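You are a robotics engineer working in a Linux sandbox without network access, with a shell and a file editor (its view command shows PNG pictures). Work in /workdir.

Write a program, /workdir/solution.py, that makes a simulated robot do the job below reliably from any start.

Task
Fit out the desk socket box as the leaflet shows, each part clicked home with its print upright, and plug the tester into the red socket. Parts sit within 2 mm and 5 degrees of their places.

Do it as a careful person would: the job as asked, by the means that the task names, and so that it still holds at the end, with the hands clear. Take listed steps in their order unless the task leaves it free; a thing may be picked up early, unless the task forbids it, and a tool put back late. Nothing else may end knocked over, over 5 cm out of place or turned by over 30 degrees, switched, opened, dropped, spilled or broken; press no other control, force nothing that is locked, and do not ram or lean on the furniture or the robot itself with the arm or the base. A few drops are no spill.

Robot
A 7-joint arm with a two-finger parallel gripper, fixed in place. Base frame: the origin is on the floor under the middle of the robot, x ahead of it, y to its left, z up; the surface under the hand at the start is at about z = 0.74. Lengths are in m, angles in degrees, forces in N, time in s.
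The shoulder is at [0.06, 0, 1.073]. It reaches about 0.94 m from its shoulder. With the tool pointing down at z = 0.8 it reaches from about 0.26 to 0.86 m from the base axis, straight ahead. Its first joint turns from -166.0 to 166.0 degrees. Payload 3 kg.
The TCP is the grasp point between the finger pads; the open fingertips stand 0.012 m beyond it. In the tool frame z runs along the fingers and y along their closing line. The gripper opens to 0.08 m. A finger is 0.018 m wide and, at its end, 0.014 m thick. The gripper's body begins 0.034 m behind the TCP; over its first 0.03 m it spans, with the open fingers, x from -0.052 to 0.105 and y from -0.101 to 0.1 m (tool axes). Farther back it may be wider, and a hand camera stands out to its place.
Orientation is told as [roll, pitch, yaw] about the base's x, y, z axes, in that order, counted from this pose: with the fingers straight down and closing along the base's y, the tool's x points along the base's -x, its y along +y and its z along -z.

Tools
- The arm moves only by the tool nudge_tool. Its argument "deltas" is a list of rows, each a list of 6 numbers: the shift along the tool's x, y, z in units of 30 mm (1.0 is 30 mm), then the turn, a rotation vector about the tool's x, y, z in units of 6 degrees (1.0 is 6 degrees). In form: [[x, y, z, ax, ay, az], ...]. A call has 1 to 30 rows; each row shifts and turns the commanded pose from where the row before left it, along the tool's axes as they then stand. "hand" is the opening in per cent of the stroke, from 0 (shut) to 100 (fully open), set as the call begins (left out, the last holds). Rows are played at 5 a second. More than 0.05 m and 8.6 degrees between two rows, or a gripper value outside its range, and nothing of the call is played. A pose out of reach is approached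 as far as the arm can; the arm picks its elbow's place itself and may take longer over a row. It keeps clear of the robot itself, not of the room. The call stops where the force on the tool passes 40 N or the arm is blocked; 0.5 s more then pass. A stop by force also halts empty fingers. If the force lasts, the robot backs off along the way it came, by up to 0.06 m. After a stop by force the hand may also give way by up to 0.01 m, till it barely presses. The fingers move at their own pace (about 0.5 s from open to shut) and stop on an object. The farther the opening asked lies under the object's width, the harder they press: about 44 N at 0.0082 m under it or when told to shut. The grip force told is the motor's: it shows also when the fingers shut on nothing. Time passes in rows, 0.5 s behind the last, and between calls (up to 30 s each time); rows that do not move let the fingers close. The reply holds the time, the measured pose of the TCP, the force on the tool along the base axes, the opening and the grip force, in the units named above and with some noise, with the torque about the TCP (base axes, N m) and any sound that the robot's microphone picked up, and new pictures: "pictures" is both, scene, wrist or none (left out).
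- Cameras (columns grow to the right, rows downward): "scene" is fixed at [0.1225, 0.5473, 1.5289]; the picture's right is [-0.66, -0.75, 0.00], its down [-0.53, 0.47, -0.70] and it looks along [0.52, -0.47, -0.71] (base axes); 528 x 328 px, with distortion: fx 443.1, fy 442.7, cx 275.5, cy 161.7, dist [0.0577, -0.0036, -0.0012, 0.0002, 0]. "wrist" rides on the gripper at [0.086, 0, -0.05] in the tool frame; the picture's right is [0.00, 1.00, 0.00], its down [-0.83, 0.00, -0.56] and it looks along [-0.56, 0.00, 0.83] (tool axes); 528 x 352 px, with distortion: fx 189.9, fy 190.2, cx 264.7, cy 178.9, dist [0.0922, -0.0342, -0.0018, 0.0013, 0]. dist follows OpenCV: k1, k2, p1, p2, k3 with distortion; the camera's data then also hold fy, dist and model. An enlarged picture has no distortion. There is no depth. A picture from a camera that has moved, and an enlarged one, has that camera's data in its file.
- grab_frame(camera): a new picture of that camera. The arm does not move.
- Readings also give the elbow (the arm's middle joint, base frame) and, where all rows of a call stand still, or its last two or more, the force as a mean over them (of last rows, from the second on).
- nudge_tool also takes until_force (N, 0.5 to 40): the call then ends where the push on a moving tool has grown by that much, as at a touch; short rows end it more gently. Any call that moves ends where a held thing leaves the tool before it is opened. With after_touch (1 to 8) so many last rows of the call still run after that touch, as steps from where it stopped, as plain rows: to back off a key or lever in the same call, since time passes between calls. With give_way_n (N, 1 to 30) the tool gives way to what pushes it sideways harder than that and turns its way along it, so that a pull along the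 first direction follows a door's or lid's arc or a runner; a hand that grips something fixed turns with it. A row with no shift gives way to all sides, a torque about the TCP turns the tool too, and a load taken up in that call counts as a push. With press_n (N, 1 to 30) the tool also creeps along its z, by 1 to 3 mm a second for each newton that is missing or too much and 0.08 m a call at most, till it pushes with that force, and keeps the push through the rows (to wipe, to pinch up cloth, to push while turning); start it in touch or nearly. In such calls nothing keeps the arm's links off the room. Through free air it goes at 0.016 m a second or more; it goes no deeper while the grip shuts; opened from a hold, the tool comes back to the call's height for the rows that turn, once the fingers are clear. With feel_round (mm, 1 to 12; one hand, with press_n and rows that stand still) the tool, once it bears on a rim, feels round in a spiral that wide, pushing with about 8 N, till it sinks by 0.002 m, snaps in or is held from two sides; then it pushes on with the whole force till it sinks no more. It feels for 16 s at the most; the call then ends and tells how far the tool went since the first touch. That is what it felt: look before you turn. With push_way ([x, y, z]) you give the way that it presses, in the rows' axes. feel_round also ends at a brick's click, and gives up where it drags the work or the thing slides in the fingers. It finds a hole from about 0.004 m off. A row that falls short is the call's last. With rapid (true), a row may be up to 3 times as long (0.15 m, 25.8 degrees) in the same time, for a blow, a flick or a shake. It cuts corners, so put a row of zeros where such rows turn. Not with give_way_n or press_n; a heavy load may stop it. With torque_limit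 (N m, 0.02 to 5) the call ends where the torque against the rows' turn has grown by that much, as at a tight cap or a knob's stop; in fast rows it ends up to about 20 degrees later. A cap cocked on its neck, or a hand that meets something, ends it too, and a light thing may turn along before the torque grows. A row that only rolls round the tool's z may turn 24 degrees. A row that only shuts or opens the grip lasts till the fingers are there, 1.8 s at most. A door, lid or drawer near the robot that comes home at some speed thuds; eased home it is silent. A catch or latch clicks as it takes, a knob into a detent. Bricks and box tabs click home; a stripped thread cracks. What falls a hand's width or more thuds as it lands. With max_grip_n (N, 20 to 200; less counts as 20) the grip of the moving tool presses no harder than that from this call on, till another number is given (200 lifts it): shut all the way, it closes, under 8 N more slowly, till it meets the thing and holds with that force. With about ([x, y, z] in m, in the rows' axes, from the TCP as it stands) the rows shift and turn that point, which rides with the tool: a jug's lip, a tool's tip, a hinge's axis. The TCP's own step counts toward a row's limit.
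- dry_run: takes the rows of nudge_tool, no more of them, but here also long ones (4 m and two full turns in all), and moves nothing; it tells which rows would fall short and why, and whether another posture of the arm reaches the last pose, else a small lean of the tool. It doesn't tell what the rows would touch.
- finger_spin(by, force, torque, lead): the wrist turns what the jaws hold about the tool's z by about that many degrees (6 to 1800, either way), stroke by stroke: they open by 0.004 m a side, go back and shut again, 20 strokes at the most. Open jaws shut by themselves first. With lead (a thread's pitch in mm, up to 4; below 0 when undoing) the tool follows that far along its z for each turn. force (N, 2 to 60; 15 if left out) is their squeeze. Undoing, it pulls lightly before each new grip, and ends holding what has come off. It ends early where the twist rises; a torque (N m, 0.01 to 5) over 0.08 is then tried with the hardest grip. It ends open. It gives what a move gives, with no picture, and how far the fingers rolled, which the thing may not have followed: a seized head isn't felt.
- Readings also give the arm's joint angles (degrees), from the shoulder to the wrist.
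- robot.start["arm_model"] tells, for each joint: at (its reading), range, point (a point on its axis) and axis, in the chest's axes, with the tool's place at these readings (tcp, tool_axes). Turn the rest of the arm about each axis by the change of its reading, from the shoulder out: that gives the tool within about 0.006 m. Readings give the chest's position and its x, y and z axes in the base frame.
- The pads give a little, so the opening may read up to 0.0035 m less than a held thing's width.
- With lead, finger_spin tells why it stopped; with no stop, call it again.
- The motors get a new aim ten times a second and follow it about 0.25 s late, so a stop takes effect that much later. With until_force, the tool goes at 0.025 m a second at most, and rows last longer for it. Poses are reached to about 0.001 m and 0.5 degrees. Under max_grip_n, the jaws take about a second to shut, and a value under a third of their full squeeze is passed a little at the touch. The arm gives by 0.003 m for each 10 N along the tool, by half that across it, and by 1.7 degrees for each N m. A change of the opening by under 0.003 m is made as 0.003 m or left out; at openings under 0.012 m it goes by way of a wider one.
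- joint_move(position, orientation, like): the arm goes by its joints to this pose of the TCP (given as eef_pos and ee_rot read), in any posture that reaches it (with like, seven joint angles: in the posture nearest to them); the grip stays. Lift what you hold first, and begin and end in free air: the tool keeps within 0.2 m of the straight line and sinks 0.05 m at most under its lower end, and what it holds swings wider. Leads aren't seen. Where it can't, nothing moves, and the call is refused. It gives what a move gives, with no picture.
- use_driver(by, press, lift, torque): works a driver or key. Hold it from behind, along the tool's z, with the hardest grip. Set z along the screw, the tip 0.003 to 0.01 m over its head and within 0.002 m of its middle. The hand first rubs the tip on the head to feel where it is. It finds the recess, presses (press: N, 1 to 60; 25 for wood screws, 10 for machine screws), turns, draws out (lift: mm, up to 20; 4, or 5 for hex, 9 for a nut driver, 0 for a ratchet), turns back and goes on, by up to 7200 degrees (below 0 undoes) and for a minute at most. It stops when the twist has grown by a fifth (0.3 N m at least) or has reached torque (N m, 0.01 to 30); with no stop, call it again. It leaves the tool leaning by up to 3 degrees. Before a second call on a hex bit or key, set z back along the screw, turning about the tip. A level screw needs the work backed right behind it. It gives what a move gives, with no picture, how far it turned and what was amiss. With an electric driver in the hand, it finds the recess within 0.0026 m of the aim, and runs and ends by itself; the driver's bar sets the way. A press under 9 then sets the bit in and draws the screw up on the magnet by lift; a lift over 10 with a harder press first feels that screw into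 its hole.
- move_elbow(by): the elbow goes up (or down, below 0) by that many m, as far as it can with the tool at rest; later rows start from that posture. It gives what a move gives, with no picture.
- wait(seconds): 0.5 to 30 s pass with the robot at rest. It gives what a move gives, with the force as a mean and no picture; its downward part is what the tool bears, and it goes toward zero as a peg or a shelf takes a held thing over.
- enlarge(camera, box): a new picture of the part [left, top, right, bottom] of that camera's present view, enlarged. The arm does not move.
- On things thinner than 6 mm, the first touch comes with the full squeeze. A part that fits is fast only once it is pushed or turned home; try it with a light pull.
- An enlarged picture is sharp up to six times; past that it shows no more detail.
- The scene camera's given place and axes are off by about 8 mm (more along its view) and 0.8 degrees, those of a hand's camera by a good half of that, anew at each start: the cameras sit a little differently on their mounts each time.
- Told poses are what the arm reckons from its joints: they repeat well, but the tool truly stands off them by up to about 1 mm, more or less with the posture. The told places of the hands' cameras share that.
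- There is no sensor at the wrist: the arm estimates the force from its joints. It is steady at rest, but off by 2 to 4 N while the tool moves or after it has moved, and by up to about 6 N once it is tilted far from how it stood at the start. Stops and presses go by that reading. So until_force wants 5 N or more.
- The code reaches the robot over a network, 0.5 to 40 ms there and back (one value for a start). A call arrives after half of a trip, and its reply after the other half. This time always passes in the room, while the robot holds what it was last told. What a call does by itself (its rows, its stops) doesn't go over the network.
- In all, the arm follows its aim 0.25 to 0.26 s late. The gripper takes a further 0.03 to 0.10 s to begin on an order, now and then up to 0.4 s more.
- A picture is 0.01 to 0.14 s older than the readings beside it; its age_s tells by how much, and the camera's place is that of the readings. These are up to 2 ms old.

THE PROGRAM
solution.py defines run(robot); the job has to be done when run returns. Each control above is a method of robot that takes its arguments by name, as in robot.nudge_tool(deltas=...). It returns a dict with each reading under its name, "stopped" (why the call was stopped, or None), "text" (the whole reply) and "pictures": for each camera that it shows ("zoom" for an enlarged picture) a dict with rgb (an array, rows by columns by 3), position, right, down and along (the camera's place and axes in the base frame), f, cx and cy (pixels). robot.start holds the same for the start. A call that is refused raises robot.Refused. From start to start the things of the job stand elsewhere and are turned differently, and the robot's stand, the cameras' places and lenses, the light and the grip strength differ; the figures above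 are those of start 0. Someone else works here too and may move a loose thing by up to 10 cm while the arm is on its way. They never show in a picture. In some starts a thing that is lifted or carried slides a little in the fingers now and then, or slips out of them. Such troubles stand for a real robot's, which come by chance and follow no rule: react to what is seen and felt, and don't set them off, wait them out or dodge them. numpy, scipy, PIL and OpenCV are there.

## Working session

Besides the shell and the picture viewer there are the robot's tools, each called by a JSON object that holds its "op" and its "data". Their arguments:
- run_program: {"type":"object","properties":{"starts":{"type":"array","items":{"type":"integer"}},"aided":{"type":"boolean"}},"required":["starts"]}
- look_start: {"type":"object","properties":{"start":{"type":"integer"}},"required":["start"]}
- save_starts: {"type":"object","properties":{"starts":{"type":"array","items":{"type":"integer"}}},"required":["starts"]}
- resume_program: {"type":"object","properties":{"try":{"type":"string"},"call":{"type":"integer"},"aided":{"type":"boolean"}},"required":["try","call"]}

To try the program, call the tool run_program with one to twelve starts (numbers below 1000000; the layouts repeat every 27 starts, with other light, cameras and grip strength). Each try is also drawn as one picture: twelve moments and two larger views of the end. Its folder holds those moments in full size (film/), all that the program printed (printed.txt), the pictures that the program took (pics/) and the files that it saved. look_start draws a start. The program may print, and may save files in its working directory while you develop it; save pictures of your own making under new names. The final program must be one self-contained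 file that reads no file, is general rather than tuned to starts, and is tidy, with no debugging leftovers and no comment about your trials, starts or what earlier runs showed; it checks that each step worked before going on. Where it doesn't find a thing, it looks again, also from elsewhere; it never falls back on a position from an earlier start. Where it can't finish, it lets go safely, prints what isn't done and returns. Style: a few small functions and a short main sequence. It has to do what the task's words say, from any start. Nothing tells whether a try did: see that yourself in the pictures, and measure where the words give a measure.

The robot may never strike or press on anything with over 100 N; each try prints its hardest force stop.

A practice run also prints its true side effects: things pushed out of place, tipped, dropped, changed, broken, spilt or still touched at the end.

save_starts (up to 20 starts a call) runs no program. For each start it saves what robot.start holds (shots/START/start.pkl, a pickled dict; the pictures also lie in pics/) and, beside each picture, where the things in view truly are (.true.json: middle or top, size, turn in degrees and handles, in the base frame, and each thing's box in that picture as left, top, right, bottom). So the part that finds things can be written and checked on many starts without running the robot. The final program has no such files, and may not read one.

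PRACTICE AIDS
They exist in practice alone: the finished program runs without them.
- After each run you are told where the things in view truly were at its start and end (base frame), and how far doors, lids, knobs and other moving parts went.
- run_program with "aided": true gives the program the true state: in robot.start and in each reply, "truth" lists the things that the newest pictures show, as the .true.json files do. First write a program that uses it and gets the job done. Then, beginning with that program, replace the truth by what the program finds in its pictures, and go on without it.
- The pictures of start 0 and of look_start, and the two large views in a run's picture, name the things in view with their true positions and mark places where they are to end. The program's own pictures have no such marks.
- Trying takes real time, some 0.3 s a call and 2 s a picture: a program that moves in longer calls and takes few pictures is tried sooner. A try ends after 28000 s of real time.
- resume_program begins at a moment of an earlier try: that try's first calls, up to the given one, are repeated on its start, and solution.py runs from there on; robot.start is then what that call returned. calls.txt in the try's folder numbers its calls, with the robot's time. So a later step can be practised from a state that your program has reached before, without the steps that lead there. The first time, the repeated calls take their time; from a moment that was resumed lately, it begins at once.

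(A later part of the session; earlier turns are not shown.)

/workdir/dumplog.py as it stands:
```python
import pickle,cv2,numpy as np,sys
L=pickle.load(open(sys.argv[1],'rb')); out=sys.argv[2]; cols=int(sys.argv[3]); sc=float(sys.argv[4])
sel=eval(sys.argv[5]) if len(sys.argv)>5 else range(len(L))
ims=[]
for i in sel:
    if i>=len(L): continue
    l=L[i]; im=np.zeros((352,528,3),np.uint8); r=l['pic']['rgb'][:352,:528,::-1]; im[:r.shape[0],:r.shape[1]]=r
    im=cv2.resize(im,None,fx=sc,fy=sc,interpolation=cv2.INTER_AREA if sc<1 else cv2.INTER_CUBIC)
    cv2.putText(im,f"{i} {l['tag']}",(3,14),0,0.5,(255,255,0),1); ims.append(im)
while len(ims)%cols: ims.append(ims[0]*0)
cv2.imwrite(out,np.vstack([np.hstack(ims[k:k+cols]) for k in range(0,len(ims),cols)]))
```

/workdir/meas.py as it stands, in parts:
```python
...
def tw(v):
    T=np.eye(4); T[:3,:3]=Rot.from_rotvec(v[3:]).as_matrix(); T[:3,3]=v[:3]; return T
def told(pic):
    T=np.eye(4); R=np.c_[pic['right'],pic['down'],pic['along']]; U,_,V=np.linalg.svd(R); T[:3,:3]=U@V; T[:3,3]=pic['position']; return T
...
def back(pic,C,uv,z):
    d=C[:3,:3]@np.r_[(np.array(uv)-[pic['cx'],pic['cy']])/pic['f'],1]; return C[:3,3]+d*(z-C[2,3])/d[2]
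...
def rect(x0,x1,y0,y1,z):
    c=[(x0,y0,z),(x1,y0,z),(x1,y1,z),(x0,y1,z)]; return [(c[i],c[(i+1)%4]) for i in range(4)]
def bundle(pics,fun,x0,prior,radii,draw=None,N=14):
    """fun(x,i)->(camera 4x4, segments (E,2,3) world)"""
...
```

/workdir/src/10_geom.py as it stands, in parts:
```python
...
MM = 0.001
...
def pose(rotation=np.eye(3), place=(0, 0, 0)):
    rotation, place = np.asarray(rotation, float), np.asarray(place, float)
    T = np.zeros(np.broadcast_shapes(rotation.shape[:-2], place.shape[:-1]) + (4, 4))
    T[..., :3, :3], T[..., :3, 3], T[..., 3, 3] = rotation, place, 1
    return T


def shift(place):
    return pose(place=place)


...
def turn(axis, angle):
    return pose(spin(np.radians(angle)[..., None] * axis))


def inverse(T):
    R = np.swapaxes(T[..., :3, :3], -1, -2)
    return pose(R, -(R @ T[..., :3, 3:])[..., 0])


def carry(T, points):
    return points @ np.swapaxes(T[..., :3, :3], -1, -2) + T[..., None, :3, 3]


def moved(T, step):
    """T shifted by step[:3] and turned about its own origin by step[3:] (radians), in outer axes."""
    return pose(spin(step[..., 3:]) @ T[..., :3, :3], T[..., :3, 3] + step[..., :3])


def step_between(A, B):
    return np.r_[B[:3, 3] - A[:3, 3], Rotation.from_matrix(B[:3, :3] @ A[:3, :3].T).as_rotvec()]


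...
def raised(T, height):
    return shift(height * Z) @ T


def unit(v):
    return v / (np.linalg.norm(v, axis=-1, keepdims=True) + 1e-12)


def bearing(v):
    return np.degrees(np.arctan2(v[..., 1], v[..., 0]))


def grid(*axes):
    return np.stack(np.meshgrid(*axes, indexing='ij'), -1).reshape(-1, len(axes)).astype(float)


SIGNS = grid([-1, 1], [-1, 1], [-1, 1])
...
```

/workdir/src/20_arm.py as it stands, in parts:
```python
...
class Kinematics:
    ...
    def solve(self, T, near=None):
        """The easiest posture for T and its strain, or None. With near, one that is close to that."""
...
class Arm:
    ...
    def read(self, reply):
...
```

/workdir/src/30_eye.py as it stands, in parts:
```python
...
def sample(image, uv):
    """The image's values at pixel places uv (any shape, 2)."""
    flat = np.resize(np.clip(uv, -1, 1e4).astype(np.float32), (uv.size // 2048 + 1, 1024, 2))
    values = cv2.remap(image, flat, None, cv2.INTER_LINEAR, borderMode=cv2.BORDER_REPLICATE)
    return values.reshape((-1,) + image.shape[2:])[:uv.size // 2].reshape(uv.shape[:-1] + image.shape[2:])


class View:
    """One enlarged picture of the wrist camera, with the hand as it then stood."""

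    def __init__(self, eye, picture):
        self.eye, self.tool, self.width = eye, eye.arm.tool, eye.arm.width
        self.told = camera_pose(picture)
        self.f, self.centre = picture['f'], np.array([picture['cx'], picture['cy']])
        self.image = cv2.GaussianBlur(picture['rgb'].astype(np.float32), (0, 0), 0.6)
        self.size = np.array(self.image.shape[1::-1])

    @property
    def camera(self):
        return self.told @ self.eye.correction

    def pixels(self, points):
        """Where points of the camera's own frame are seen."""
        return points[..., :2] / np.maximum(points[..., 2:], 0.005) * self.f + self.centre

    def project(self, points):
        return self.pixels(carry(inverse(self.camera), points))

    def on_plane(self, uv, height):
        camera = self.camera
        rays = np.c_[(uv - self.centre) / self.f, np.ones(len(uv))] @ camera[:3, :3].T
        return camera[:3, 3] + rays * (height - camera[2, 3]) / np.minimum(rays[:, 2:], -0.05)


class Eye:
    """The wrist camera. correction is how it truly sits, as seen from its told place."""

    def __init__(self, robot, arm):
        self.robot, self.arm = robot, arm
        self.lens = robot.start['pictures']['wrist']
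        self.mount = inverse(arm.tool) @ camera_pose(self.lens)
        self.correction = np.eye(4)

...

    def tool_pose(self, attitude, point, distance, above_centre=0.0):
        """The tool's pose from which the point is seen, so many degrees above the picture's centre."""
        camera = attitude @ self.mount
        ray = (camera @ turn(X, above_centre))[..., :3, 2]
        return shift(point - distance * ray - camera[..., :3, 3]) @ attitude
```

```bash
cd /workdir && python3 dumplog.py runs/006_start0/log.pkl tmp/m.png 6 0.5 && python3 -c "
import pickle
for r in ('003','005','006','007'):
    L=pickle.load(open(f'runs/{r}_start0/log.pkl','rb')); print(r,[(i,l['tag']) for i,l in enumerate(L)], L[0].keys())
"
```

```text
003 [(0, 'red socket module'), (1, 'blue network jack'), (2, 'blue network jack'), (3, 'blue network jack'), (4, 'charger module'), (5, 'charger module'), (6, 'charger module'), (7, 'white socket module'), (8, 'yellow network jack'), (9, 'yellow network jack'), (10, 'yellow network jack'), (11, 'socket tester'), (12, 'socket tester'), (13, 'socket tester'), (14, 'switch module'), (15, 'switch module'), (16, 'switch module'), (17, 'data module'), (18, 'box'), (19, 'bezel')] dict_keys(['tag', 'pic', 'p', 'R', 'q'])
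005 [(0, 'box'), (1, 'box'), (2, 'box'), (3, 'box'), (4, 'box'), (5, 'box'), (6, 'box'), (7, 'box'), (8, 'box'), (9, 'box'), (10, 'box'), (11, 'block'), (12, 'block'), (13, 'block'), (14, 'leaflet'), (15, 'leaflet'), (16, 'leaflet'), (17, 'leaflet'), (18, 'leaflet'), (19, 'hand'), (20, 'hand'), (21, 'hand'), (22, 'hand'), (23, 'hand'), (24, 'hand')] dict_keys(['tag', 'pic', 'p', 'R', 'q'])
006 [(0, 'box'), (1, 'box'), (2, 'box'), (3, 'white socket module'), (4, 'white socket module'), (5, 'white socket module'), (6, 'red socket module'), (7, 'red socket module'), (8, 'red socket module'), (9, 'red socket module'), (10, 'switch module'), (11, 'switch module'), (12, 'switch module'), (13, 'charger module'), (14, 'charger module'), (15, 'charger module'), (16, 'charger module'), (17, 'data module'), (18, 'data module'), (19, 'data module'), (20, 'yellow network jack'), (21, 'yellow network jack'), (22, 'yellow network jack'), (23, 'yellow network jack'), (24, 'blue network jack'), (25, 'blue network jack'), (26, 'blue network jack'), (27, 'blue network jack'), (28, 'socket box bezel'), (29, 'socket box bezel'), (30, 'socket tester'), (31, 'socket tester'), (32, 'socket tester'), (33, 'socket tester')] dict_keys(['tag', 'pic', 'p', 'R', 'q'])
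007 [(0, 'open'), (1, 'held'), (2, 'held'), (3, 'hover'), (4, 'in'), (5, 'after'), (6, 'tilt'), (7, 'tilt held'), (8, 'over block'), (9, 'on block')] dict_keys(['tag', 'pic', 'p', 'R', 'q'])
```

View /workdir/tmp/m.png

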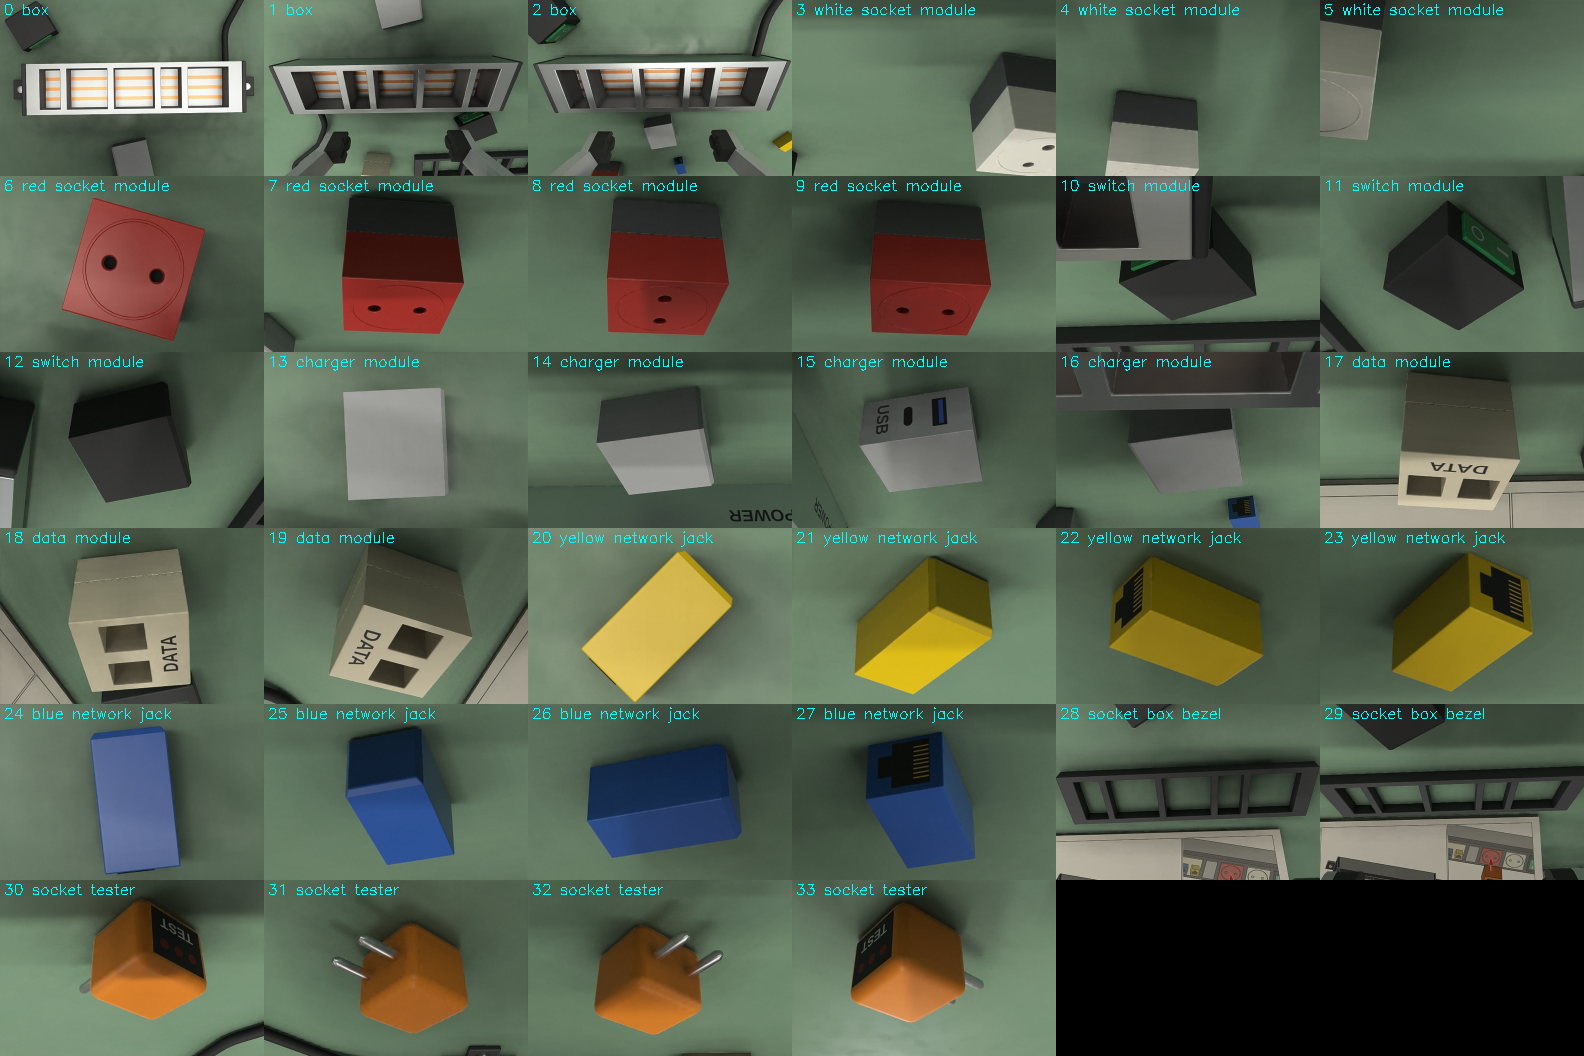

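```bash
cd /workdir && python3 dumplog.py runs/005_start0/log.pkl tmp/a.png 3 1 "[14,15,16,17,18,11]" && python3 dumplog.py runs/007_start0/log.pkl tmp/b.png 3 1 "[1,3,5]" && python3 -c "
import cv2,numpy as np
cv2.imwrite('tmp/m.png',np.vstack([cv2.imread('tmp/a.png'),cv2.imread('tmp/b.png')]))"; grep -rh -i leaflet shots/*/pics/*.true.json runs/*/pics/*.json 2>/dev/null | grep -o '{"name": "[^"]*leaflet[^}]*}' | sort | uniq | head -30; python3 -c "
import pickle
L=pickle.load(open('runs/008_start0/log.pkl','rb')); print([l['truth'] for l in L][:1]); print({k:v for k,v in L[0]['pic'].items() if k!='rgb'})
L=pickle.load(open('runs/005_start0/log.pkl','rb')); print({k:v for k,v in L[14].items() if k!='pic'})
"
```

```text
[[{'name': 'white socket module', 'centre': [0.642, 0.388, 0.761], 'size': [0.045, 0.045, 0.042], 'yaw': 168.0, 'tilt': 0, 'foot_top_z': [0.74, 0.782]}, {'name': 'red socket module', 'centre': [0.472, 0.25, 0.761], 'size': [0.045, 0.045, 0.042], 'yaw': 83.0, 'tilt': 0, 'foot_top_z': [0.74, 0.782]}, {'name': 'switch module', 'centre': [0.74, 0.266, 0.751], 'size': [0.022, 0.045, 0.044], 'yaw': 31.0, 'tilt': 90, 'foot_top_z': [0.74, 0.762]}, {'name': 'charger module', 'centre': [0.578, 0.148, 0.751], 'size': [0.022, 0.045, 0.042], 'yaw': 102.0, 'tilt': 90, 'foot_top_z': [0.74, 0.762]}, {'name': 'data module', 'centre': [0.836, 0.106, 0.761], 'size': [0.045, 0.045, 0.042], 'yaw': -99.0, 'tilt': 0, 'foot_top_z': [0.74, 0.782]}, {'name': 'yellow network jack', 'centre': [0.548, -0.067, 0.747], 'size': [0.015, 0.017, 0.031], 'yaw': 144.0, 'tilt': 90, 'foot_top_z': [0.74, 0.755]}, {'name': 'blue network jack', 'centre': [0.488, 0.111, 0.747], 'size': [0.015, 0.017, 0.031], 'yaw': -164.0, 'tilt': 90, 'foot_top_z': [0.74, 0.755]}, {'name': 'socket box bezel', 'centre':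 [0.844, 0.3, 0.746], 'size': [0.244, 0.058, 0.012], 'yaw': 92.0, 'tilt': 0, 'foot_top_z': [0.74, 0.752]}, {'name': 'socket tester', 'centre': [0.731, -0.123, 0.757], 'size': [0.038, 0.034, 0.055], 'yaw': -131.0, 'tilt': 90, 'foot_top_z': [0.74, 0.774]}]]
{'position': array([ 0.5403, -0.2058,  1.1901]), 'right': array([0.3914, 0.9203, 0.0011]), 'down': array([ 0.8272, -0.3524,  0.4376]), 'along': array([ 0.4031, -0.1703, -0.8992]), 'f': 286.8, 'cx': 265.8, 'cy': 255.3, 'age_s': 0.036}
{'tag': 'leaflet', 'p': array([0.8095, 0.1945, 1.0328]), 'R': array([[-9.04082550e-01,  7.45879801e-04,  4.27357212e-01],
       [ 0.00000000e+00,  9.99998477e-01, -1.74532837e-03],
       [-4.27357863e-01, -1.57792092e-03, -9.04081173e-01]]), 'q': [15.4, 31.1, -0.1, 88.1, -10.8, 36.8, 22.6]}
```

View /workdir/tmp/m.png

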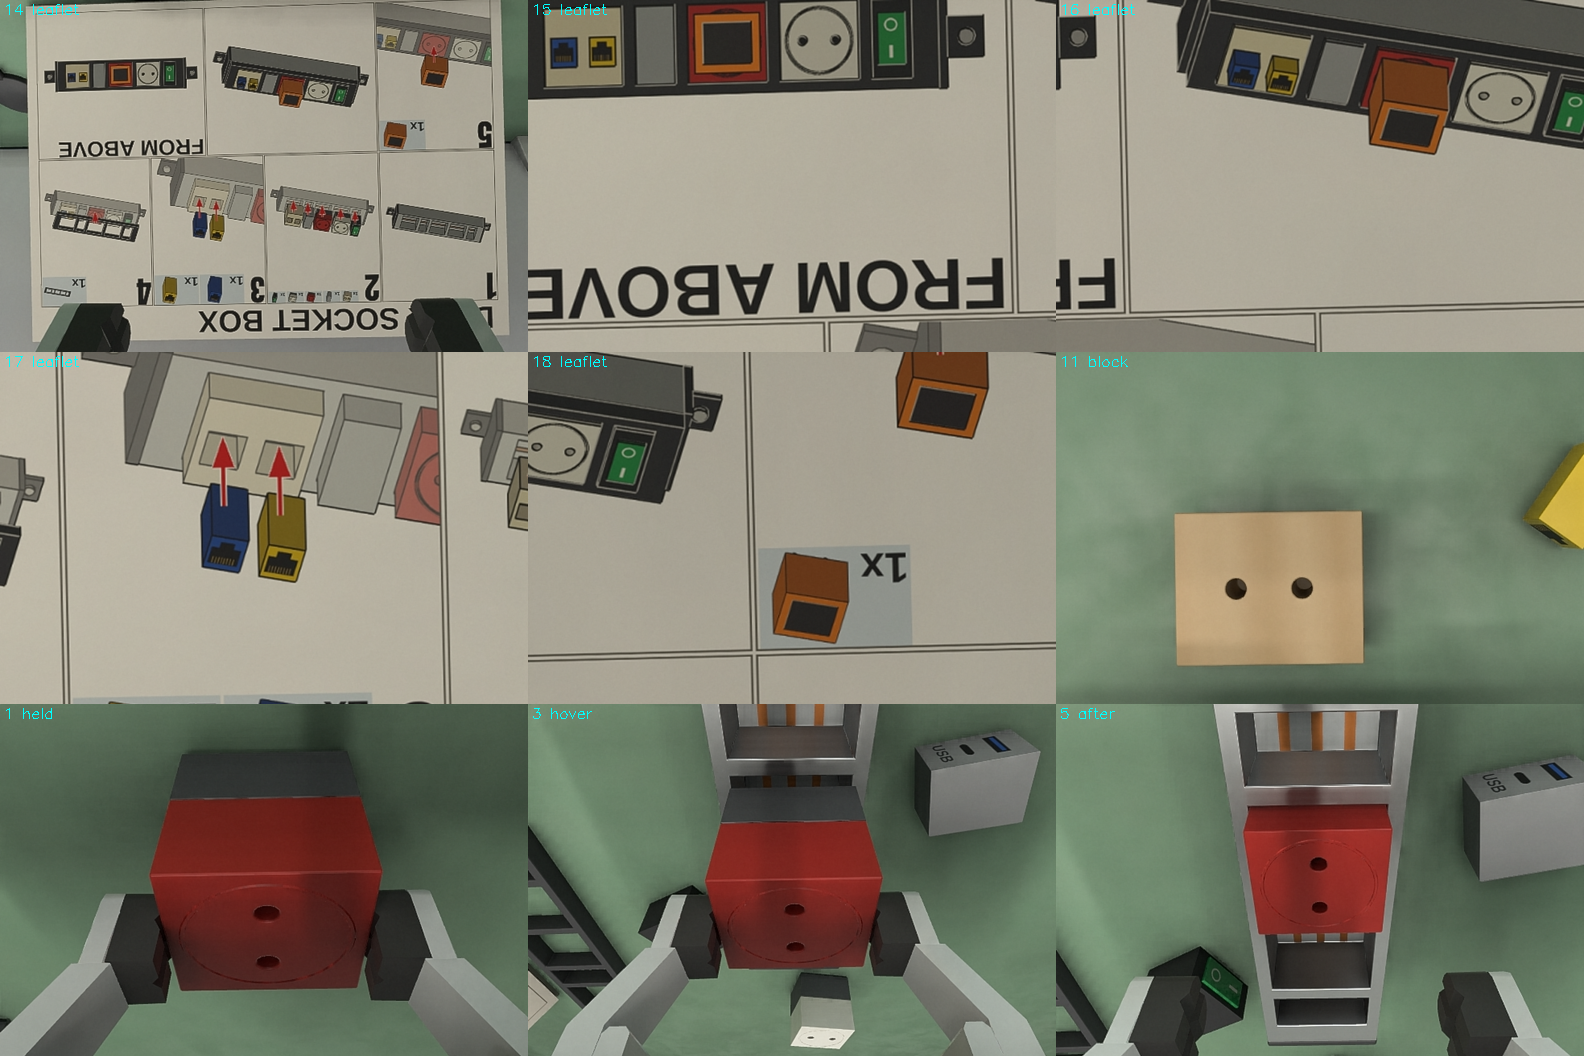

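```bash
cd /workdir && cat > m4.py <<'E'
from meas import *
E=tw(np.load('tmp/eye1.npy')[:6])
L5=pickle.load(open('runs/005_start0/log.pkl','rb')); L8=pickle.load(open('runs/008_start0/log.pkl','rb'))
p=L8[1]['pic']; C=told(p)@E
a,b=back(p,C,(761-528,304),0.74),back(p,C,(988-528,305),0.74); print(a,b,np.linalg.norm(a-b))
pics=[L5[14]['pic'],L8[0]['pic'],L8[1]['pic'],L8[2]['pic'],L8[4]['pic']]
def fun(x,i):
    R=Rot.from_euler('z',x[2]).as_matrix()@Rot.from_euler('x',x[3]).as_matrix()
    o=np.array([x[0],x[1],0.74+x[6]])
    S=np.array(rect(-x[4]/2,x[4]/2,0,x[5],0))@R.T+o
    return told(pics[i])@E,S
m=(a+b)/2
lean=np.arctan2(0.133,0.994-m[0]); print(np.degrees(lean))
x=bundle(pics,fun,[m[0],m[1],np.radians(-89),lean,np.linalg.norm(a-b),2*np.hypot(0.133,0.994-m[0]),0.001],np.array([1,1,1,1,1,1,.002]),[12,8,4,2],'tmp/m.png',N=30)
print(x,np.degrees(x[2:4]))
E
python3 m4.py
```

```text
[ 0.909 -0.016  0.74 ] [0.895 0.42  0.74 ] 0.43599731101056116
55.20172334150339
median px [0.14, 2.73, 0.19, 0.31, 0.24]
[ 0.897  0.196 -1.546  1.047  0.414  0.302  0.003] [-88.567  59.966]
```

View /workdir/tmp/m.png

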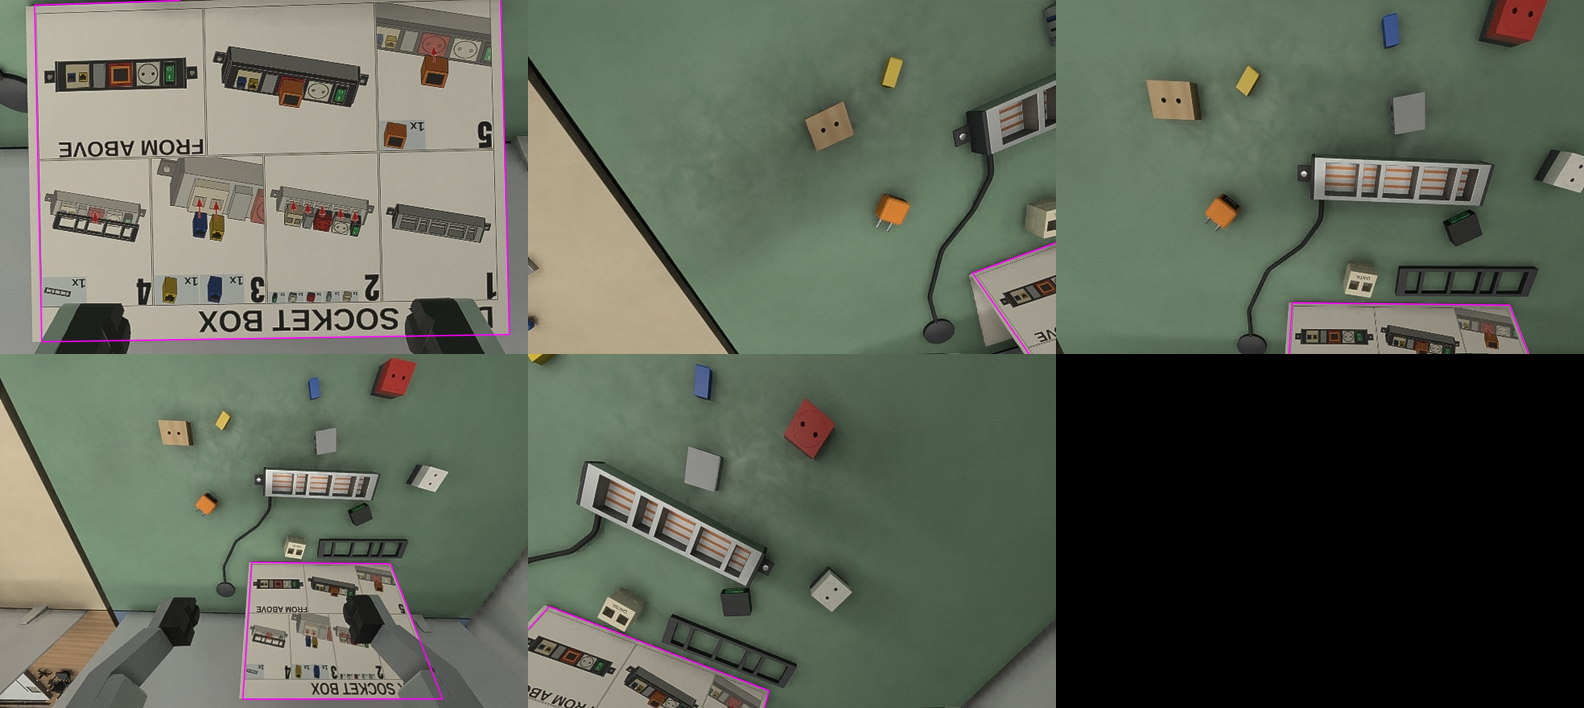

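```bash
cd /workdir
cat > src/40_things.py <<'E'
# ---------------------------------------------------------------- the things (sizes in mm)

COLOURS = dict(desk=(100, 130, 100), white=(185, 185, 178), red=(160, 50, 44), cream=(190, 180, 148),
               grey=(130, 132, 135), black=(44, 45, 45), yellow=(200, 172, 45), blue=(55, 82, 150),
               orange=(205, 122, 45), wood=(190, 158, 112), metal=(160, 163, 160), paper=(155, 151, 138))
HOLE, INK, ROCKER = (22, 20, 18), (18, 18, 18), (35, 115, 60)


def rectangle(x, y, width, height):
    return np.array([[-1, -1], [1, -1], [1, 1], [-1, 1]]) * [width / 2, height / 2] + [x, y]


def disc(x, y, radius, sides=12):
    angles = np.linspace(0, 2 * np.pi, sides, endpoint=False)
    return radius * np.c_[np.cos(angles), np.sin(angles)] + [x, y]


def stack(*levels):
    """The corners of a solid, from its outlines at some heights."""
    return np.vstack([np.c_[outline, np.full(len(outline), z)] for outline, z in levels])


def chamfered(size, inset, rise):
    x, y, z = size
    full = rectangle(0, 0, x, y)
    return stack((full, z / 2), (full, rise - z / 2), (rectangle(0, 0, x - 2 * inset, y - 2 * inset), -z / 2))


def rounded(size, radius):
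    octant = unit(grid([0, 1], [0, 1], [0, 1])[1:]) * radius + np.array(size) / 2 - radius
    return (SIGNS[:, None] * octant).reshape(-1, 3)


def within(outline, points):
    sides, offsets = np.roll(outline, -1, 0) - outline, points[:, None, :2] - outline
    return (sides[:, 0] * offsets[..., 1] > sides[:, 1] * offsets[..., 0]).all(1)


def solid_edges(corners):
    """Each edge of a convex solid, with the normals of the faces that meet there."""
    hull = ConvexHull(corners)
    for face, neighbours in enumerate(hull.neighbors):
        for k, other in enumerate(neighbours):
            normals = hull.equations[[face, other], :3]
            if face < other and normals[0] @ normals[1] < 0.999:
                yield (*corners[np.delete(hull.simplices[face], k)], *normals)


class Mark:
    """A print or a hole in a thing's top. Without a colour, anything may show in it."""

    def __init__(self, outline, colour=None, rise=0.0, sharp=True):
        self.outline, self.colour, self.rise, self.sharp = outline, colour, rise, sharp


class Thing:
    """A block with its print on top (z), reading upright along y, and its pose once it is found."""

    def __init__(self, name, size, colour, marks=(), body=None, pins=(), dark_foot=False):
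        self.name, self.colour, self.marks, self.dark_foot = name, colour, marks, dark_foot
        self.half = np.array(size) / 2 * MM
        self.corners = np.vstack([SIGNS * size / 2, *pins]) * MM
        self.pose = None
        self.lay_edges(size, [SIGNS * size / 2 if body is None else body, *pins])
        self.lay_skin(np.array(size, float))

    def lay_edges(self, size, solids):
        edges = [edge for solid in solids for edge in solid_edges(solid)]
        for mark in self.marks:
            loop = stack((mark.outline, size[2] / 2 + mark.rise))
            edges += [(a, b, Z, Z) for a, b in zip(loop, np.roll(loop, -1, 0)) if mark.sharp]
        rows, spacing = [], np.sqrt(max(size)) / 2
        for a, b, *normals in edges:
            count = int(np.linalg.norm(b - a) / spacing + 0.65)
            rows += [((a + (b - a) * (k + 0.5) / count) * MM, unit(b - a), *normals) for k in range(count)]
        self.edges = np.array(rows)

    def lay_skin(self, size):
        """Points all over the faces, with their colours."""
        self.faces = []
        spacing = np.sqrt(size[0] * size[1]) / 36
        for normal in np.vstack([np.eye(3), -np.eye(3)]):
            ticks = [[n * s / 2] if n else np.linspace(1.5 - s / 2, s / 2 - 1.5, int(s / spacing) + 1)
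                     for n, s in zip(normal, size)]
            points = grid(*ticks)
            colours = np.tile(np.array(COLOURS[self.colour], float), (len(points), 1))
            if self.dark_foot:
                colours[points[:, 2] < 0] = (70, 72, 76)
            for mark in self.marks if normal[2] > 0 else ():
                inside = within(mark.outline, points)
                colours[inside], points[inside, 2] = mark.colour or np.nan, size[2] / 2 + mark.rise
            known = ~np.isnan(colours[:, 0])
            self.faces.append((normal, points[known] * MM, colours[known]))

    def resting(self, T, floor):
        """T, lifted or lowered until the thing stands on that height."""
        return raised(T, floor - carry(T, self.corners)[:, 2].min())


BAYS = dict(switch=(-95.0, 23.5), white=(-53.1, 46), red=(0.0, 46), charger=(41.8, 23.5), data=(83.7, 46))
JACK_HOLES = dict(yellow=(-11.2, 3.0), blue=(11.2, 3.0))
PIN_PLACES, PIN_LENGTH = (-9.5, 9.5), 19


def make_module(name, width, colour, marks, dark_foot=False):
    size = (width, 44.8, 42)
    return Thing(name, size, colour, marks, chamfered(size, 1.3, 1.9), dark_foot=dark_foot)


def make_jack(colour):
    size = (14.5, 16.6, 30.5)
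    marks = [Mark(rectangle(0, 1.9, 11.6, 8.2), INK), Mark(rectangle(0, -3.75, 5.6, 3.1), INK)]
    return Thing(colour + ' jack', size, colour, marks, chamfered(size, 1, 1.5))


def make_things():
    holes = [Mark(disc(x, 0, 3.1), HOLE) for x in PIN_PLACES]
    pins = [stack((disc(x, 0, 2.4, 8), -18), (disc(x, 0, 2.4, 8), -34), (disc(x, 0, 1.2, 8), -18 - PIN_LENGTH))
            for x in PIN_PLACES]
    light = (190, 200, 190)
    return dict(
        box=Thing('box', (244, 58, 40), 'metal', [Mark(rectangle(x, 0, w, 46)) for x, w in BAYS.values()]),
        block=Thing('wooden block', (54, 44, 25), 'wood', holes),
        leaflet=Thing('leaflet', (422, 302, 3), 'paper'),
        bezel=Thing('bezel', (244, 58, 12), 'black', [Mark(rectangle(x, 0, w + 0.8, 46.6)) for x, w in BAYS.values()]),
        white=make_module('white socket', 44.8, 'white', holes, dark_foot=True),
        red=make_module('red socket', 44.8, 'red', holes, dark_foot=True),
        data=make_module('data module', 44.8, 'cream',
                         [Mark(rectangle(x, y, 15.4, 17.4), (70, 62, 45)) for x, y in JACK_HOLES.values()]
                         + [Mark(rectangle(0, -14, 22, 6), (120, 114, 95), sharp=False)]),
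        charger=make_module('charger', 22.3, 'grey',
                            [Mark(rectangle(0, 10, 14, 6), (20, 25, 40)), Mark(rectangle(0, -2.8, 10, 3.6), INK),
                             Mark(rectangle(0, -13.5, 15, 5), (80, 80, 82), sharp=False)]),
        switch=make_module('switch', 22.3, 'black',
                           [Mark(rectangle(0, 0, 16, 30), ROCKER, 2), Mark(rectangle(0, 7.75, 2, 7.5), light, 2),
                            Mark(disc(0, -7.5, 3.5), light, 2), Mark(disc(0, -7.5, 2.2), ROCKER, 2, sharp=False)]),
        yellow=make_jack('yellow'),
        blue=make_jack('blue'),
        tester=Thing('tester', (38, 34, 36), 'orange',
                     [Mark(rectangle(0, 0, 29, 25), (30, 30, 30)),
                      Mark(rectangle(0, -6.25, 20, 5.5), (90, 90, 90), sharp=False)],
                     rounded((38, 34, 36), 4.2), pins))


E
cat > src/50_fit.py <<'E'
# ---------------------------------------------------------------- fitting models to pictures

def slack(shifts, turns, axes=np.eye(3)):
    """How firmly a fit holds to its first guess: the leeway in mm and degrees along these axes."""
    return np.kron(np.eye(2), axes.T) / np.r_[np.multiply(shifts, MM), np.radians(turns)][:, None]


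FLAT = slack([30, 30, 0.5], [0.1, 0.1, 30])
FREE = slack([30, 30, 15], [20, 20, 30])
MOUNT = slack([4, 4, 4], [0.6, 0.6, 0.6])


def unhidden(origin, points, solids):
    """Which points are seen from origin past the solids, given as (pose, half size)."""
    back, halves = inverse(np.array([T for T, _ in solids])), np.array([half for _, half in solids])[:, None]
    start = carry(back, origin[None])
    way = carry(back, points) - start + 1e-9
    middle, spread = -start / way, halves / abs(way)
    enter, leave = (middle - spread).max(2), (middle + spread).min(2)
    return ~((enter < leave) & (enter < 1) & (leave > 0)).any(0)


def seen(view, thing, T, points):
    return view.shows(points) & unhidden(view.camera[:3, 3], points,
                                         view.solids(but=thing) + [(T, np.maximum(thing.half - 2.2 * MM, 0))])


class Edges:
    """The points of a thing's edges that a view shows, and where the picture has edges near them."""

    def __init__(self, view, thing, T):
        self.view = view
        points = carry(T, thing.edges[:, 0])
        normals = thing.edges[:, 2:] @ T[:3, :3].T
        facing = (normals * unit(view.camera[:3, 3] - points)[:, None]).sum(2)
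        crease = (normals[:, 0] * normals[:, 1]).sum(1)
        drawn = (facing.min(1) < 0) | (crease < 0.5) | (crease > 0.999) & (facing[:, 0] > 0.2)
        self.model = thing.edges[(facing.max(1) > 0) & drawn & seen(view, thing, T, points)]

    def match(self, T, reach):
        view, points = self.view, carry(T, self.model[:, 0])
        uv = view.project(points)
        along = unit(view.project(points + self.model[:, 1] @ T[:3, :3].T * MM) - uv)
        self.across = along[:, ::-1] * [-1, 1]
        self.pixel = np.linalg.norm(T[:3, 3] - view.camera[:3, 3]) / view.f
        self.reach = max(reach / self.pixel, 2.0)
        steps = np.arange(-np.ceil(self.reach) - 2, self.reach + 2.1, 0.5 if self.reach < 8 else 1.0)
        lines = uv[:, None] + steps[:, None] * self.across[:, None]
        profile = sample(view.image, lines + np.array([-1.5, 0, 1.5])[:, None, None, None] * along[:, None]).mean(0)
        slope = np.linalg.norm(profile[:, 2:] - profile[:, :-2], axis=2) / (steps[2] - steps[0])
        before, peak, after = slope[:, :-2], slope[:, 1:-1], slope[:, 2:]
        places = steps[2:-2] + (steps[1] - steps[0]) / 2 * (before - after) / np.minimum(before - 2 * peak + after, -1e-6)
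        merit = ((peak >= after) & (peak > before) & (peak > 2.2)) * np.sqrt(np.minimum(peak, 25))
        merit *= np.exp(-(steps[2:-2] / self.reach) ** 2 * 1.5)
        self.found = merit.max(1) > 0
        self.offset = places[np.arange(len(uv)), merit.argmax(1)] * self.found
        self.target = uv + self.offset[:, None] * self.across

    def equations(self, T):
        """Weighted misfits, and how they change with the thing's pose and the camera's."""
        camera, points = self.view.camera, carry(T, self.model[:, 0])
        q = carry(inverse(camera), points)
        misfit = ((self.target - self.view.pixels(q)) * self.across).sum(1)
        g = np.c_[self.across, -(self.across * q[:, :2]).sum(1) / q[:, 2]] * self.view.f / q[:, 2:]
        outer = g @ camera[:3, :3].T
        noise = max(np.hypot(0.4, 0.15 * MM / self.pixel), self.reach / 5)
        weight = self.found / np.sqrt((noise ** 2 + misfit ** 2) * (1 + len(q) / 40))
        return np.c_[outer, np.cross(points - T[:3, 3], outer), -g, -np.cross(q, g), misfit] * weight[:, None]

    def support(self, T):
        self.match(T, 0.8 * MM)
        return self.found / (1 + (self.offset / np.hypot(0.7, 0.5 * MM / self.pixel)) ** 4)


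def refine(thing, guess, views, stiffness, reach, calibrate=False):
    """The pose near guess at which the thing's edges lie on the pictures' edges."""
    T, eye, count = guess, views[0].eye, 12 if calibrate else 6
    for k, radius in enumerate(np.geomspace(reach, MM, 5)):
        if k in (0, 2):
            sets = [edges for edges in (Edges(view, thing, T) for view in views) if len(edges.model)]
        for edges in sets:
            edges.match(T, radius)
        for _ in range(3):
            blank = np.zeros((6, 6))
            rows = np.vstack([np.c_[stiffness, blank, -stiffness @ step_between(guess, T)],
                              np.c_[blank, MOUNT, -MOUNT @ step_between(np.eye(4), eye.correction)]]
                             + [edges.equations(T) for edges in sets])
            step = np.linalg.solve(rows[:, :count].T @ rows[:, :count], rows[:, :count].T @ rows[:, 12])
            T = moved(T, step[:6])
            if calibrate:
                eye.correction = eye.correction @ moved(np.eye(4), step[6:])
    return T


def skin_match(thing, T, views):
    """From 0 to 1: how well the faces show the thing's colours and print, each in its own light."""
    total, weight = 0.0, 1e-9
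    for view in views:
        for normal, points, colours in thing.faces:
            normal, points = T[:3, :3] @ normal, carry(T, points)
            ray = view.camera[:3, 3] - points[0]
            if normal @ unit(ray) < 0.15:
                continue
            shown = seen(view, thing, T, points)
            if shown.sum() < 10:
                continue
            found, colours = sample(view.image, view.project(points[shown])) * view.eye.balance, colours[shown]
            light = np.clip(np.median(found.sum(1) / colours.sum(1)), 0.2 + 0.35 * max(normal[2], 0), 1.6)
            error = np.log((found + 25) / (light * colours + 25))
            error -= 0.6 * error.mean(1, keepdims=True)
            area = normal @ unit(ray) * view.f / np.linalg.norm(ray)
            total += area * (1 / (1 + (error ** 2).sum(1) / 0.2 ** 2)).sum()
            weight += area * shown.sum()
    return total / weight


def edge_match(thing, T, views):
    """From 0 to 1: the share of the thing's edges that the pictures bear out."""
    sets = [edges for edges in (Edges(view, thing, T) for view in views) if len(edges.model)]
    return sum(edges.support(T).sum() for edges in sets) / (sum(len(edges.model) for edges in sets) + 5)


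def colour_map(view, thing, places, heights):
    """How much the thing's colour fills the heights over each place, and whether the view tells."""
    like = view.likeness(thing.colour)
    if thing.dark_foot:
        like = np.maximum(like, 0.7 * view.likeness('black'))
    columns = [np.c_[places, np.full(len(places), z)] for z in heights]
    return np.min([sample(like, view.project(points)) for points in columns], 0), view.shows(columns[-1], fingers=True)


def footprint_kernel(thing, half, yaw, cell):
    count = int((np.hypot(*half[:2]) + 8 * MM) / cell)
    ticks = np.arange(-count, count + 1) * cell
    local = abs(grid(ticks, ticks) @ turn(Z, yaw)[:2, :2])
    outside = (local - half[:2]).max(1)
    inner = np.clip(0.5 - outside / cell, 0, 1)
    ring = (1 - inner) * (outside < 7 * MM)
    if any(mark.colour is None for mark in thing.marks):
        inner *= outside > -6 * MM
    return (inner / inner.sum() - ring / ring.sum()).reshape(len(ticks), -1).astype(np.float32)


def footprints(thing, views, centre, radius, floor, attitudes, taken, count):
    """The likeliest poses of a thing that rests on the floor height, by its colour alone."""
    long = thing.half[0] > 0.1
    cell, yaws = (3 * MM, np.arange(0, 180, 2.5)) if long else (2 * MM, np.arange(0, 180, 11.25))
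    ticks = np.arange(-radius - thing.half.max(), radius + thing.half.max(), cell)
    places, peaks = grid(ticks, ticks) + centre[:2], []
    for attitude in attitudes:
        half = abs(attitude[:3, :3]) @ thing.half
        top = floor + 2 * half[2]
        maps = [colour_map(view, thing, places, [top] if thing.colour == 'metal' else [floor, top]) for view in views]
        filled = sum(like * shown for like, shown in maps) / np.maximum(sum(shown for _, shown in maps), 1)
        filled = (filled * ~taken(places)).reshape(len(ticks), -1).astype(np.float32)
        scores = np.array([cv2.filter2D(filled, -1, footprint_kernel(thing, half, yaw, cell)).ravel() for yaw in yaws])
        best = scores.max(0)
        for _ in range(count):
            k = best.argmax()
            peaks.append((best[k], shift([*places[k], floor + half[2]]) @ turn(Z, yaws[scores[:, k].argmax()]) @ attitude))
            best[np.linalg.norm(places - places[k], axis=1) < 0.02] = -1
    return sorted(peaks, key=lambda peak: -peak[0])[:count]


E
python3 - <<'E'
import re
s=open('/workdir/src/30_eye.py').read()
s=s.replace('''        self.size = np.array(self.image.shape[1::-1])
''','''        self.size = np.array(self.image.shape[1::-1])
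        self.things = [(thing, thing.pose) for thing in eye.things]
        self.distances = None
''')
s=s.replace('''    def on_plane(self''','''    def shows(self, points, fingers=False):
        """Which points lie in the picture; with fingers, also clear of those."""
        uv = self.project(points)
        inside = ((uv > 3) & (uv < self.size - 4)).all(-1)
        if fingers:
            mask = np.zeros(self.size[::-1], np.float32)
            for T, half in finger_solids(self.tool, self.width):
                cv2.fillConvexPoly(mask, cv2.convexHull(self.project(carry(T, SIGNS * half)).astype(np.int32)), 1)
            inside &= sample(mask, uv) < 0.5
        return inside

    def solids(self, but):
        return finger_solids(self.tool, self.width) + [
            (thing.pose, thing.half) for thing in self.eye.things if thing is not but and thing.pose is not None]

    def likeness(self, colour):
        """From 0 to 1 at each pixel: how well this colour, in some light, explains it against the others."""
        if self.distances is None:
            pixels, self.distances = self.image * self.eye.balance, {}
            for name, rgb in COLOURS.items():
                rgb = np.float32(rgb)
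                lit = np.clip(pixels @ rgb / (rgb @ rgb), 0.1 if name == 'black' else 0.33, 1.5)
                self.distances[name] = ((pixels - lit[..., None] * rgb) ** 2).sum(2) / (pixels.sum(2) + 60) ** 2 + 3e-4
            self.nearest = np.min(list(self.distances.values()), 0)
        return self.nearest / self.distances[colour]

    def on_plane(self''')
s=s.replace("        self.things = [(thing, thing.pose) for thing in eye.things]\n","")
s=s.replace('''class View:''','''def finger_solids(tool, width):
    pieces = [((0, 7, 2), (9.5, 8, 10.5)), ((0, 14, -22), (13, 13, 15))]
    return [(tool @ shift((np.array(middle) * MM + width / 2 * Y) * [1, side, 1]), np.array(half) * MM)
            for middle, half in pieces for side in (-1, 1)]


class View:''')
s=s.replace('''    def __init__(self, robot, arm):
        self.robot, self.arm = robot, arm''','''    def __init__(self, robot, arm, things):
        self.robot, self.arm, self.things = robot, arm, things
        self.balance = np.ones(3, np.float32)''')
s=s.replace('''    def tool_pose(''','''    def balance_on_desk(self, view):
        pixels = view.image.reshape(-1, 3)
        green = pixels[(pixels[:, 1] > 1.12 * pixels[:, 0]) & (pixels[:, 1] > pixels[:, 2])]
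        if len(green) > len(pixels) / 20:
            self.balance = np.float32(COLOURS['desk'] / np.percentile(green, 70, axis=0))

    def tool_pose(''')
open('/workdir/src/30_eye.py','w').write(s)
E
cat > dev.py <<'E'
# dev helpers: offline views from logs, overlays
import pickle, time, json, glob, types, numpy as np, cv2
src=''.join(open(f).read() for f in sorted(glob.glob('/workdir/src/[0-9][0-9]_*.py')))
exec(compile(src,'sol','exec'))
np.set_printoptions(precision=3,suppress=True,linewidth=200)
def fake_eye(things):
    e=Eye.__new__(Eye); e.things=list(things.values()); e.correction=np.eye(4); e.balance=np.ones(3,np.float32); e.arm=types.SimpleNamespace(tool=np.eye(4),width=0.08); return e
def mkview(eye,l):
    eye.arm.tool=l['tool'] if 'tool' in l else pose(l['R'],l['p']); eye.arm.width=l.get('w',0.08); return View(eye,l['pic'])
def overlay(view,things,scale=1,poses=None):
    im=np.ascontiguousarray(np.clip(view.image,0,255).astype(np.uint8)[:352,:,::-1])
    im=cv2.resize(im,None,fx=scale,fy=scale,interpolation=cv2.INTER_CUBIC)
    for k,t in enumerate(things):
        T=t.pose if poses is None else poses[k]
        if T is None: continue
        e=Edges(view,t,T)
        if not len(e.model): continue
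        s=e.support(T)
        for p,o in zip(view.project(carry(T,e.model[:,0])),s):
            cv2.circle(im,tuple(np.int32(((p+0.5)*scale-0.5)*16)),12,(255,0,255) if o>0.5 else (255,255,0),-1,cv2.LINE_AA,4)
    out=np.zeros((int(352*scale),int(528*scale),3),np.uint8); out[:im.shape[0],:im.shape[1]]=im[:out.shape[0],:out.shape[1]]
    return out
def sheet(ims,cols,out='/workdir/tmp/m.png'):
    ims=list(ims)
    while len(ims)%cols: ims.append(ims[0]*0)
    cv2.imwrite(out,np.vstack([np.hstack(ims[k:k+cols]) for k in range(0,len(ims),cols)]))
NAMES={'white socket module':'white','red socket module':'red','switch module':'switch','charger module':'charger','data module':'data','yellow network jack':'yellow','blue network jack':'blue','socket box bezel':'bezel','socket tester':'tester'}
E
cat > t1.py <<'E'
from dev import *
ims=[]
for s in [0,1,2,3,4,5,6,7,8,10,11]:
    L=pickle.load(open(f'runs/008_start{s}/log.pkl','rb'))
    th=make_things(); eye=fake_eye(th); V=[mkview(eye,l) for l in L]; eye.balance_on_desk(V[2])
    t=time.time(); box=th['box']; views=[V[0],V[1],V[4]]
    c=V[1].on_plane(V[1].size[None]/2,0.74)[0]
    pk=footprints(box,[V[2]],c,0.35,0.74,[np.eye(4)],lambda p:np.zeros(len(p),bool),3); t1=time.time()-t
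    res=[]
    for sc,T in pk:
        for f in (0,180):
            T2=refine(box,T@turn(Z,f),[V[2]],FLAT,0.008); res.append((edge_match(box,T2,[V[2]]),sc,T2))
    res.sort(key=lambda r:-r[0]); T=res[0][2]
    T=refine(box,T,views+[V[2]],slack([30,30,2],[.1,.1,30]),0.008,True); box.pose=T
    print(s,eye.balance,[(round(r[0],2),round(r[1],2)) for r in res],T[:3,3],round(bearing(T[:3,0]),1),round(edge_match(box,T,views),2),step_between(np.eye(4),eye.correction)*1000,round(t1,2),round(time.time()-t,2))
    ims.append(overlay(V[2],[box]))
sheet(ims,3)
E
python3 t1.py
```

```text
0 [0.858 0.931 0.877] [(np.float64(0.95), np.float32(0.63)), (np.float64(0.89), np.float32(0.63)), (np.float64(0.8), np.float32(0.52)), (np.float64(0.75), np.float32(0.52)), (np.float64(0.74), np.float32(0.5)), (np.float64(0.71), np.float32(0.5))] [0.663 0.143 0.76 ] -89.1 0.82 [ -0.585  -3.643  -1.526 -11.414   0.333  -1.699] 0.42 0.49
1 [1.178 1.231 1.069] [(np.float64(0.77), np.float32(0.39)), (np.float64(0.77), np.float32(0.48)), (np.float64(0.77), np.float32(0.39)), (np.float64(0.76), np.float32(0.48)), (np.float64(0.71), np.float32(0.39)), (np.float64(0.71), np.float32(0.39))] [0.657 0.165 0.761] 90.0 0.73 [-0.74  -4.301  0.846 -1.84   7.445  0.782] 0.36 0.43
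2 [1.152 1.122 0.97 ] [(np.float64(0.78), np.float32(0.52)), (np.float64(0.77), np.float32(0.4)), (np.float64(0.77), np.float32(0.52)), (np.float64(0.76), np.float32(0.4)), (np.float64(0.66), np.float32(0.43)), (np.float64(0.66), np.float32(0.43))] [0.664 0.054 0.76 ] 90.2 0.74 [ 0.368  2.73   0.919 -0.907 -1.68   1.693] 0.35 0.41
3 [0.781 0.885 0.836] [(np.float64(0.83), np.float32(0.63)), (np.float64(0.81), np.float32(0.63)), (np.float64(0.75), np.float32(0.49)), (np.float64(0.71), np.float32(0.47)), (np.float64(0.71), np.float32(0.47)), (np.float64(0.67), np.float32(0.49))] [0.582 0.506 0.758] -45.1 0.88 [ 0.205  1.457 -4.948  3.057 -2.1   -0.526] 0.36 0.43
4 [0.861 0.899 0.742] [(np.float64(0.93), np.float32(0.39)), (np.float64(0.88), np.float32(0.39)), (np.float64(0.8), np.float32(0.3)), (np.float64(0.69), np.float32(0.3)), (np.float64(0.69), np.float32(0.3)), (np.float64(0.67), np.float32(0.3))] [0.446 0.577 0.759] -45.3 0.8 [-2.266  6.101 -1.222  8.922  0.562 -3.787] 0.35 0.43
5 [1.015 1.045 0.965] [(np.float64(0.95), np.float32(0.51)), (np.float64(0.88), np.float32(0.51)), (np.float64(0.8), np.float32(0.41)), (np.float64(0.79), np.float32(0.41)), (np.float64(0.75), np.float32(0.42)), (np.float64(0.73), np.float32(0.42))] [0.583 0.43  0.76 ] -45.1 0.95 [ 0.862 -3.22  -1.752 -4.404 -1.935  2.92 ] 0.35 0.42
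6 [1.058 1.088 0.985] [(np.float64(0.9), np.float32(0.36)), (np.float64(0.83), np.float32(0.36)), (np.float64(0.77), np.float32(0.28)), (np.float64(0.72), np.float32(0.28)), (np.float64(0.67), np.float32(0.3)), (np.float64(0.66), np.float32(0.3))] [0.26  0.663 0.76 ] -0.6 0.9 [ 0.936 -1.296 -0.654  1.499 -3.86   3.649] 0.35 0.42
7 [0.804 0.885 0.849] [(np.float64(0.87), np.float32(0.52)), (np.float64(0.82), np.float32(0.52)), (np.float64(0.73), np.float32(0.42)), (np.float64(0.71), np.float32(0.42)), (np.float64(0.67), np.float32(0.42)), (np.float64(0.64), np.float32(0.42))] [0.666 0.094 0.76 ] -90.3 0.89 [ 1.895  3.797  1.348 -0.734 -3.282  5.468] 0.33 0.4
8 [1.382 1.427 1.264] [(np.float64(0.93), np.float32(0.51)), (np.float64(0.88), np.float32(0.51)), (np.float64(0.73), np.float32(0.42)), (np.float64(0.72), np.float32(0.42)), (np.float64(0.57), np.float32(0.4)), (np.float64(0.54), np.float32(0.4))] [0.666 0.098 0.761] -89.8 0.89 [2.17  0.017 2.089 4.611 0.238 7.141] 0.33 0.39
10 [1.091 1.106 1.004] [(np.float64(0.96), np.float32(0.5)), (np.float64(0.91), np.float32(0.5)), (np.float64(0.79), np.float32(0.4)), (np.float64(0.75), np.float32(0.4)), (np.float64(0.74), np.float32(0.41)), (np.float64(0.68), np.float32(0.41))] [0.51  0.501 0.76 ] -45.0 0.96 [-0.222  2.889  0.734  8.047 -6.109 -2.106] 0.34 0.4
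11 [0.93  1.007 0.959] [(np.float64(0.85), np.float32(0.58)), (np.float64(0.82), np.float32(0.58)), (np.float64(0.82), np.float32(0.5)), (np.float64(0.82), np.float32(0.5)), (np.float64(0.81), np.float32(0.5)), (np.float64(0.8), np.float32(0.5))] [0.374 0.632 0.759] -45.5 0.79 [ 2.149  3.001 -0.642 -2.448 -3.172  6.881] 0.34 0.41
```

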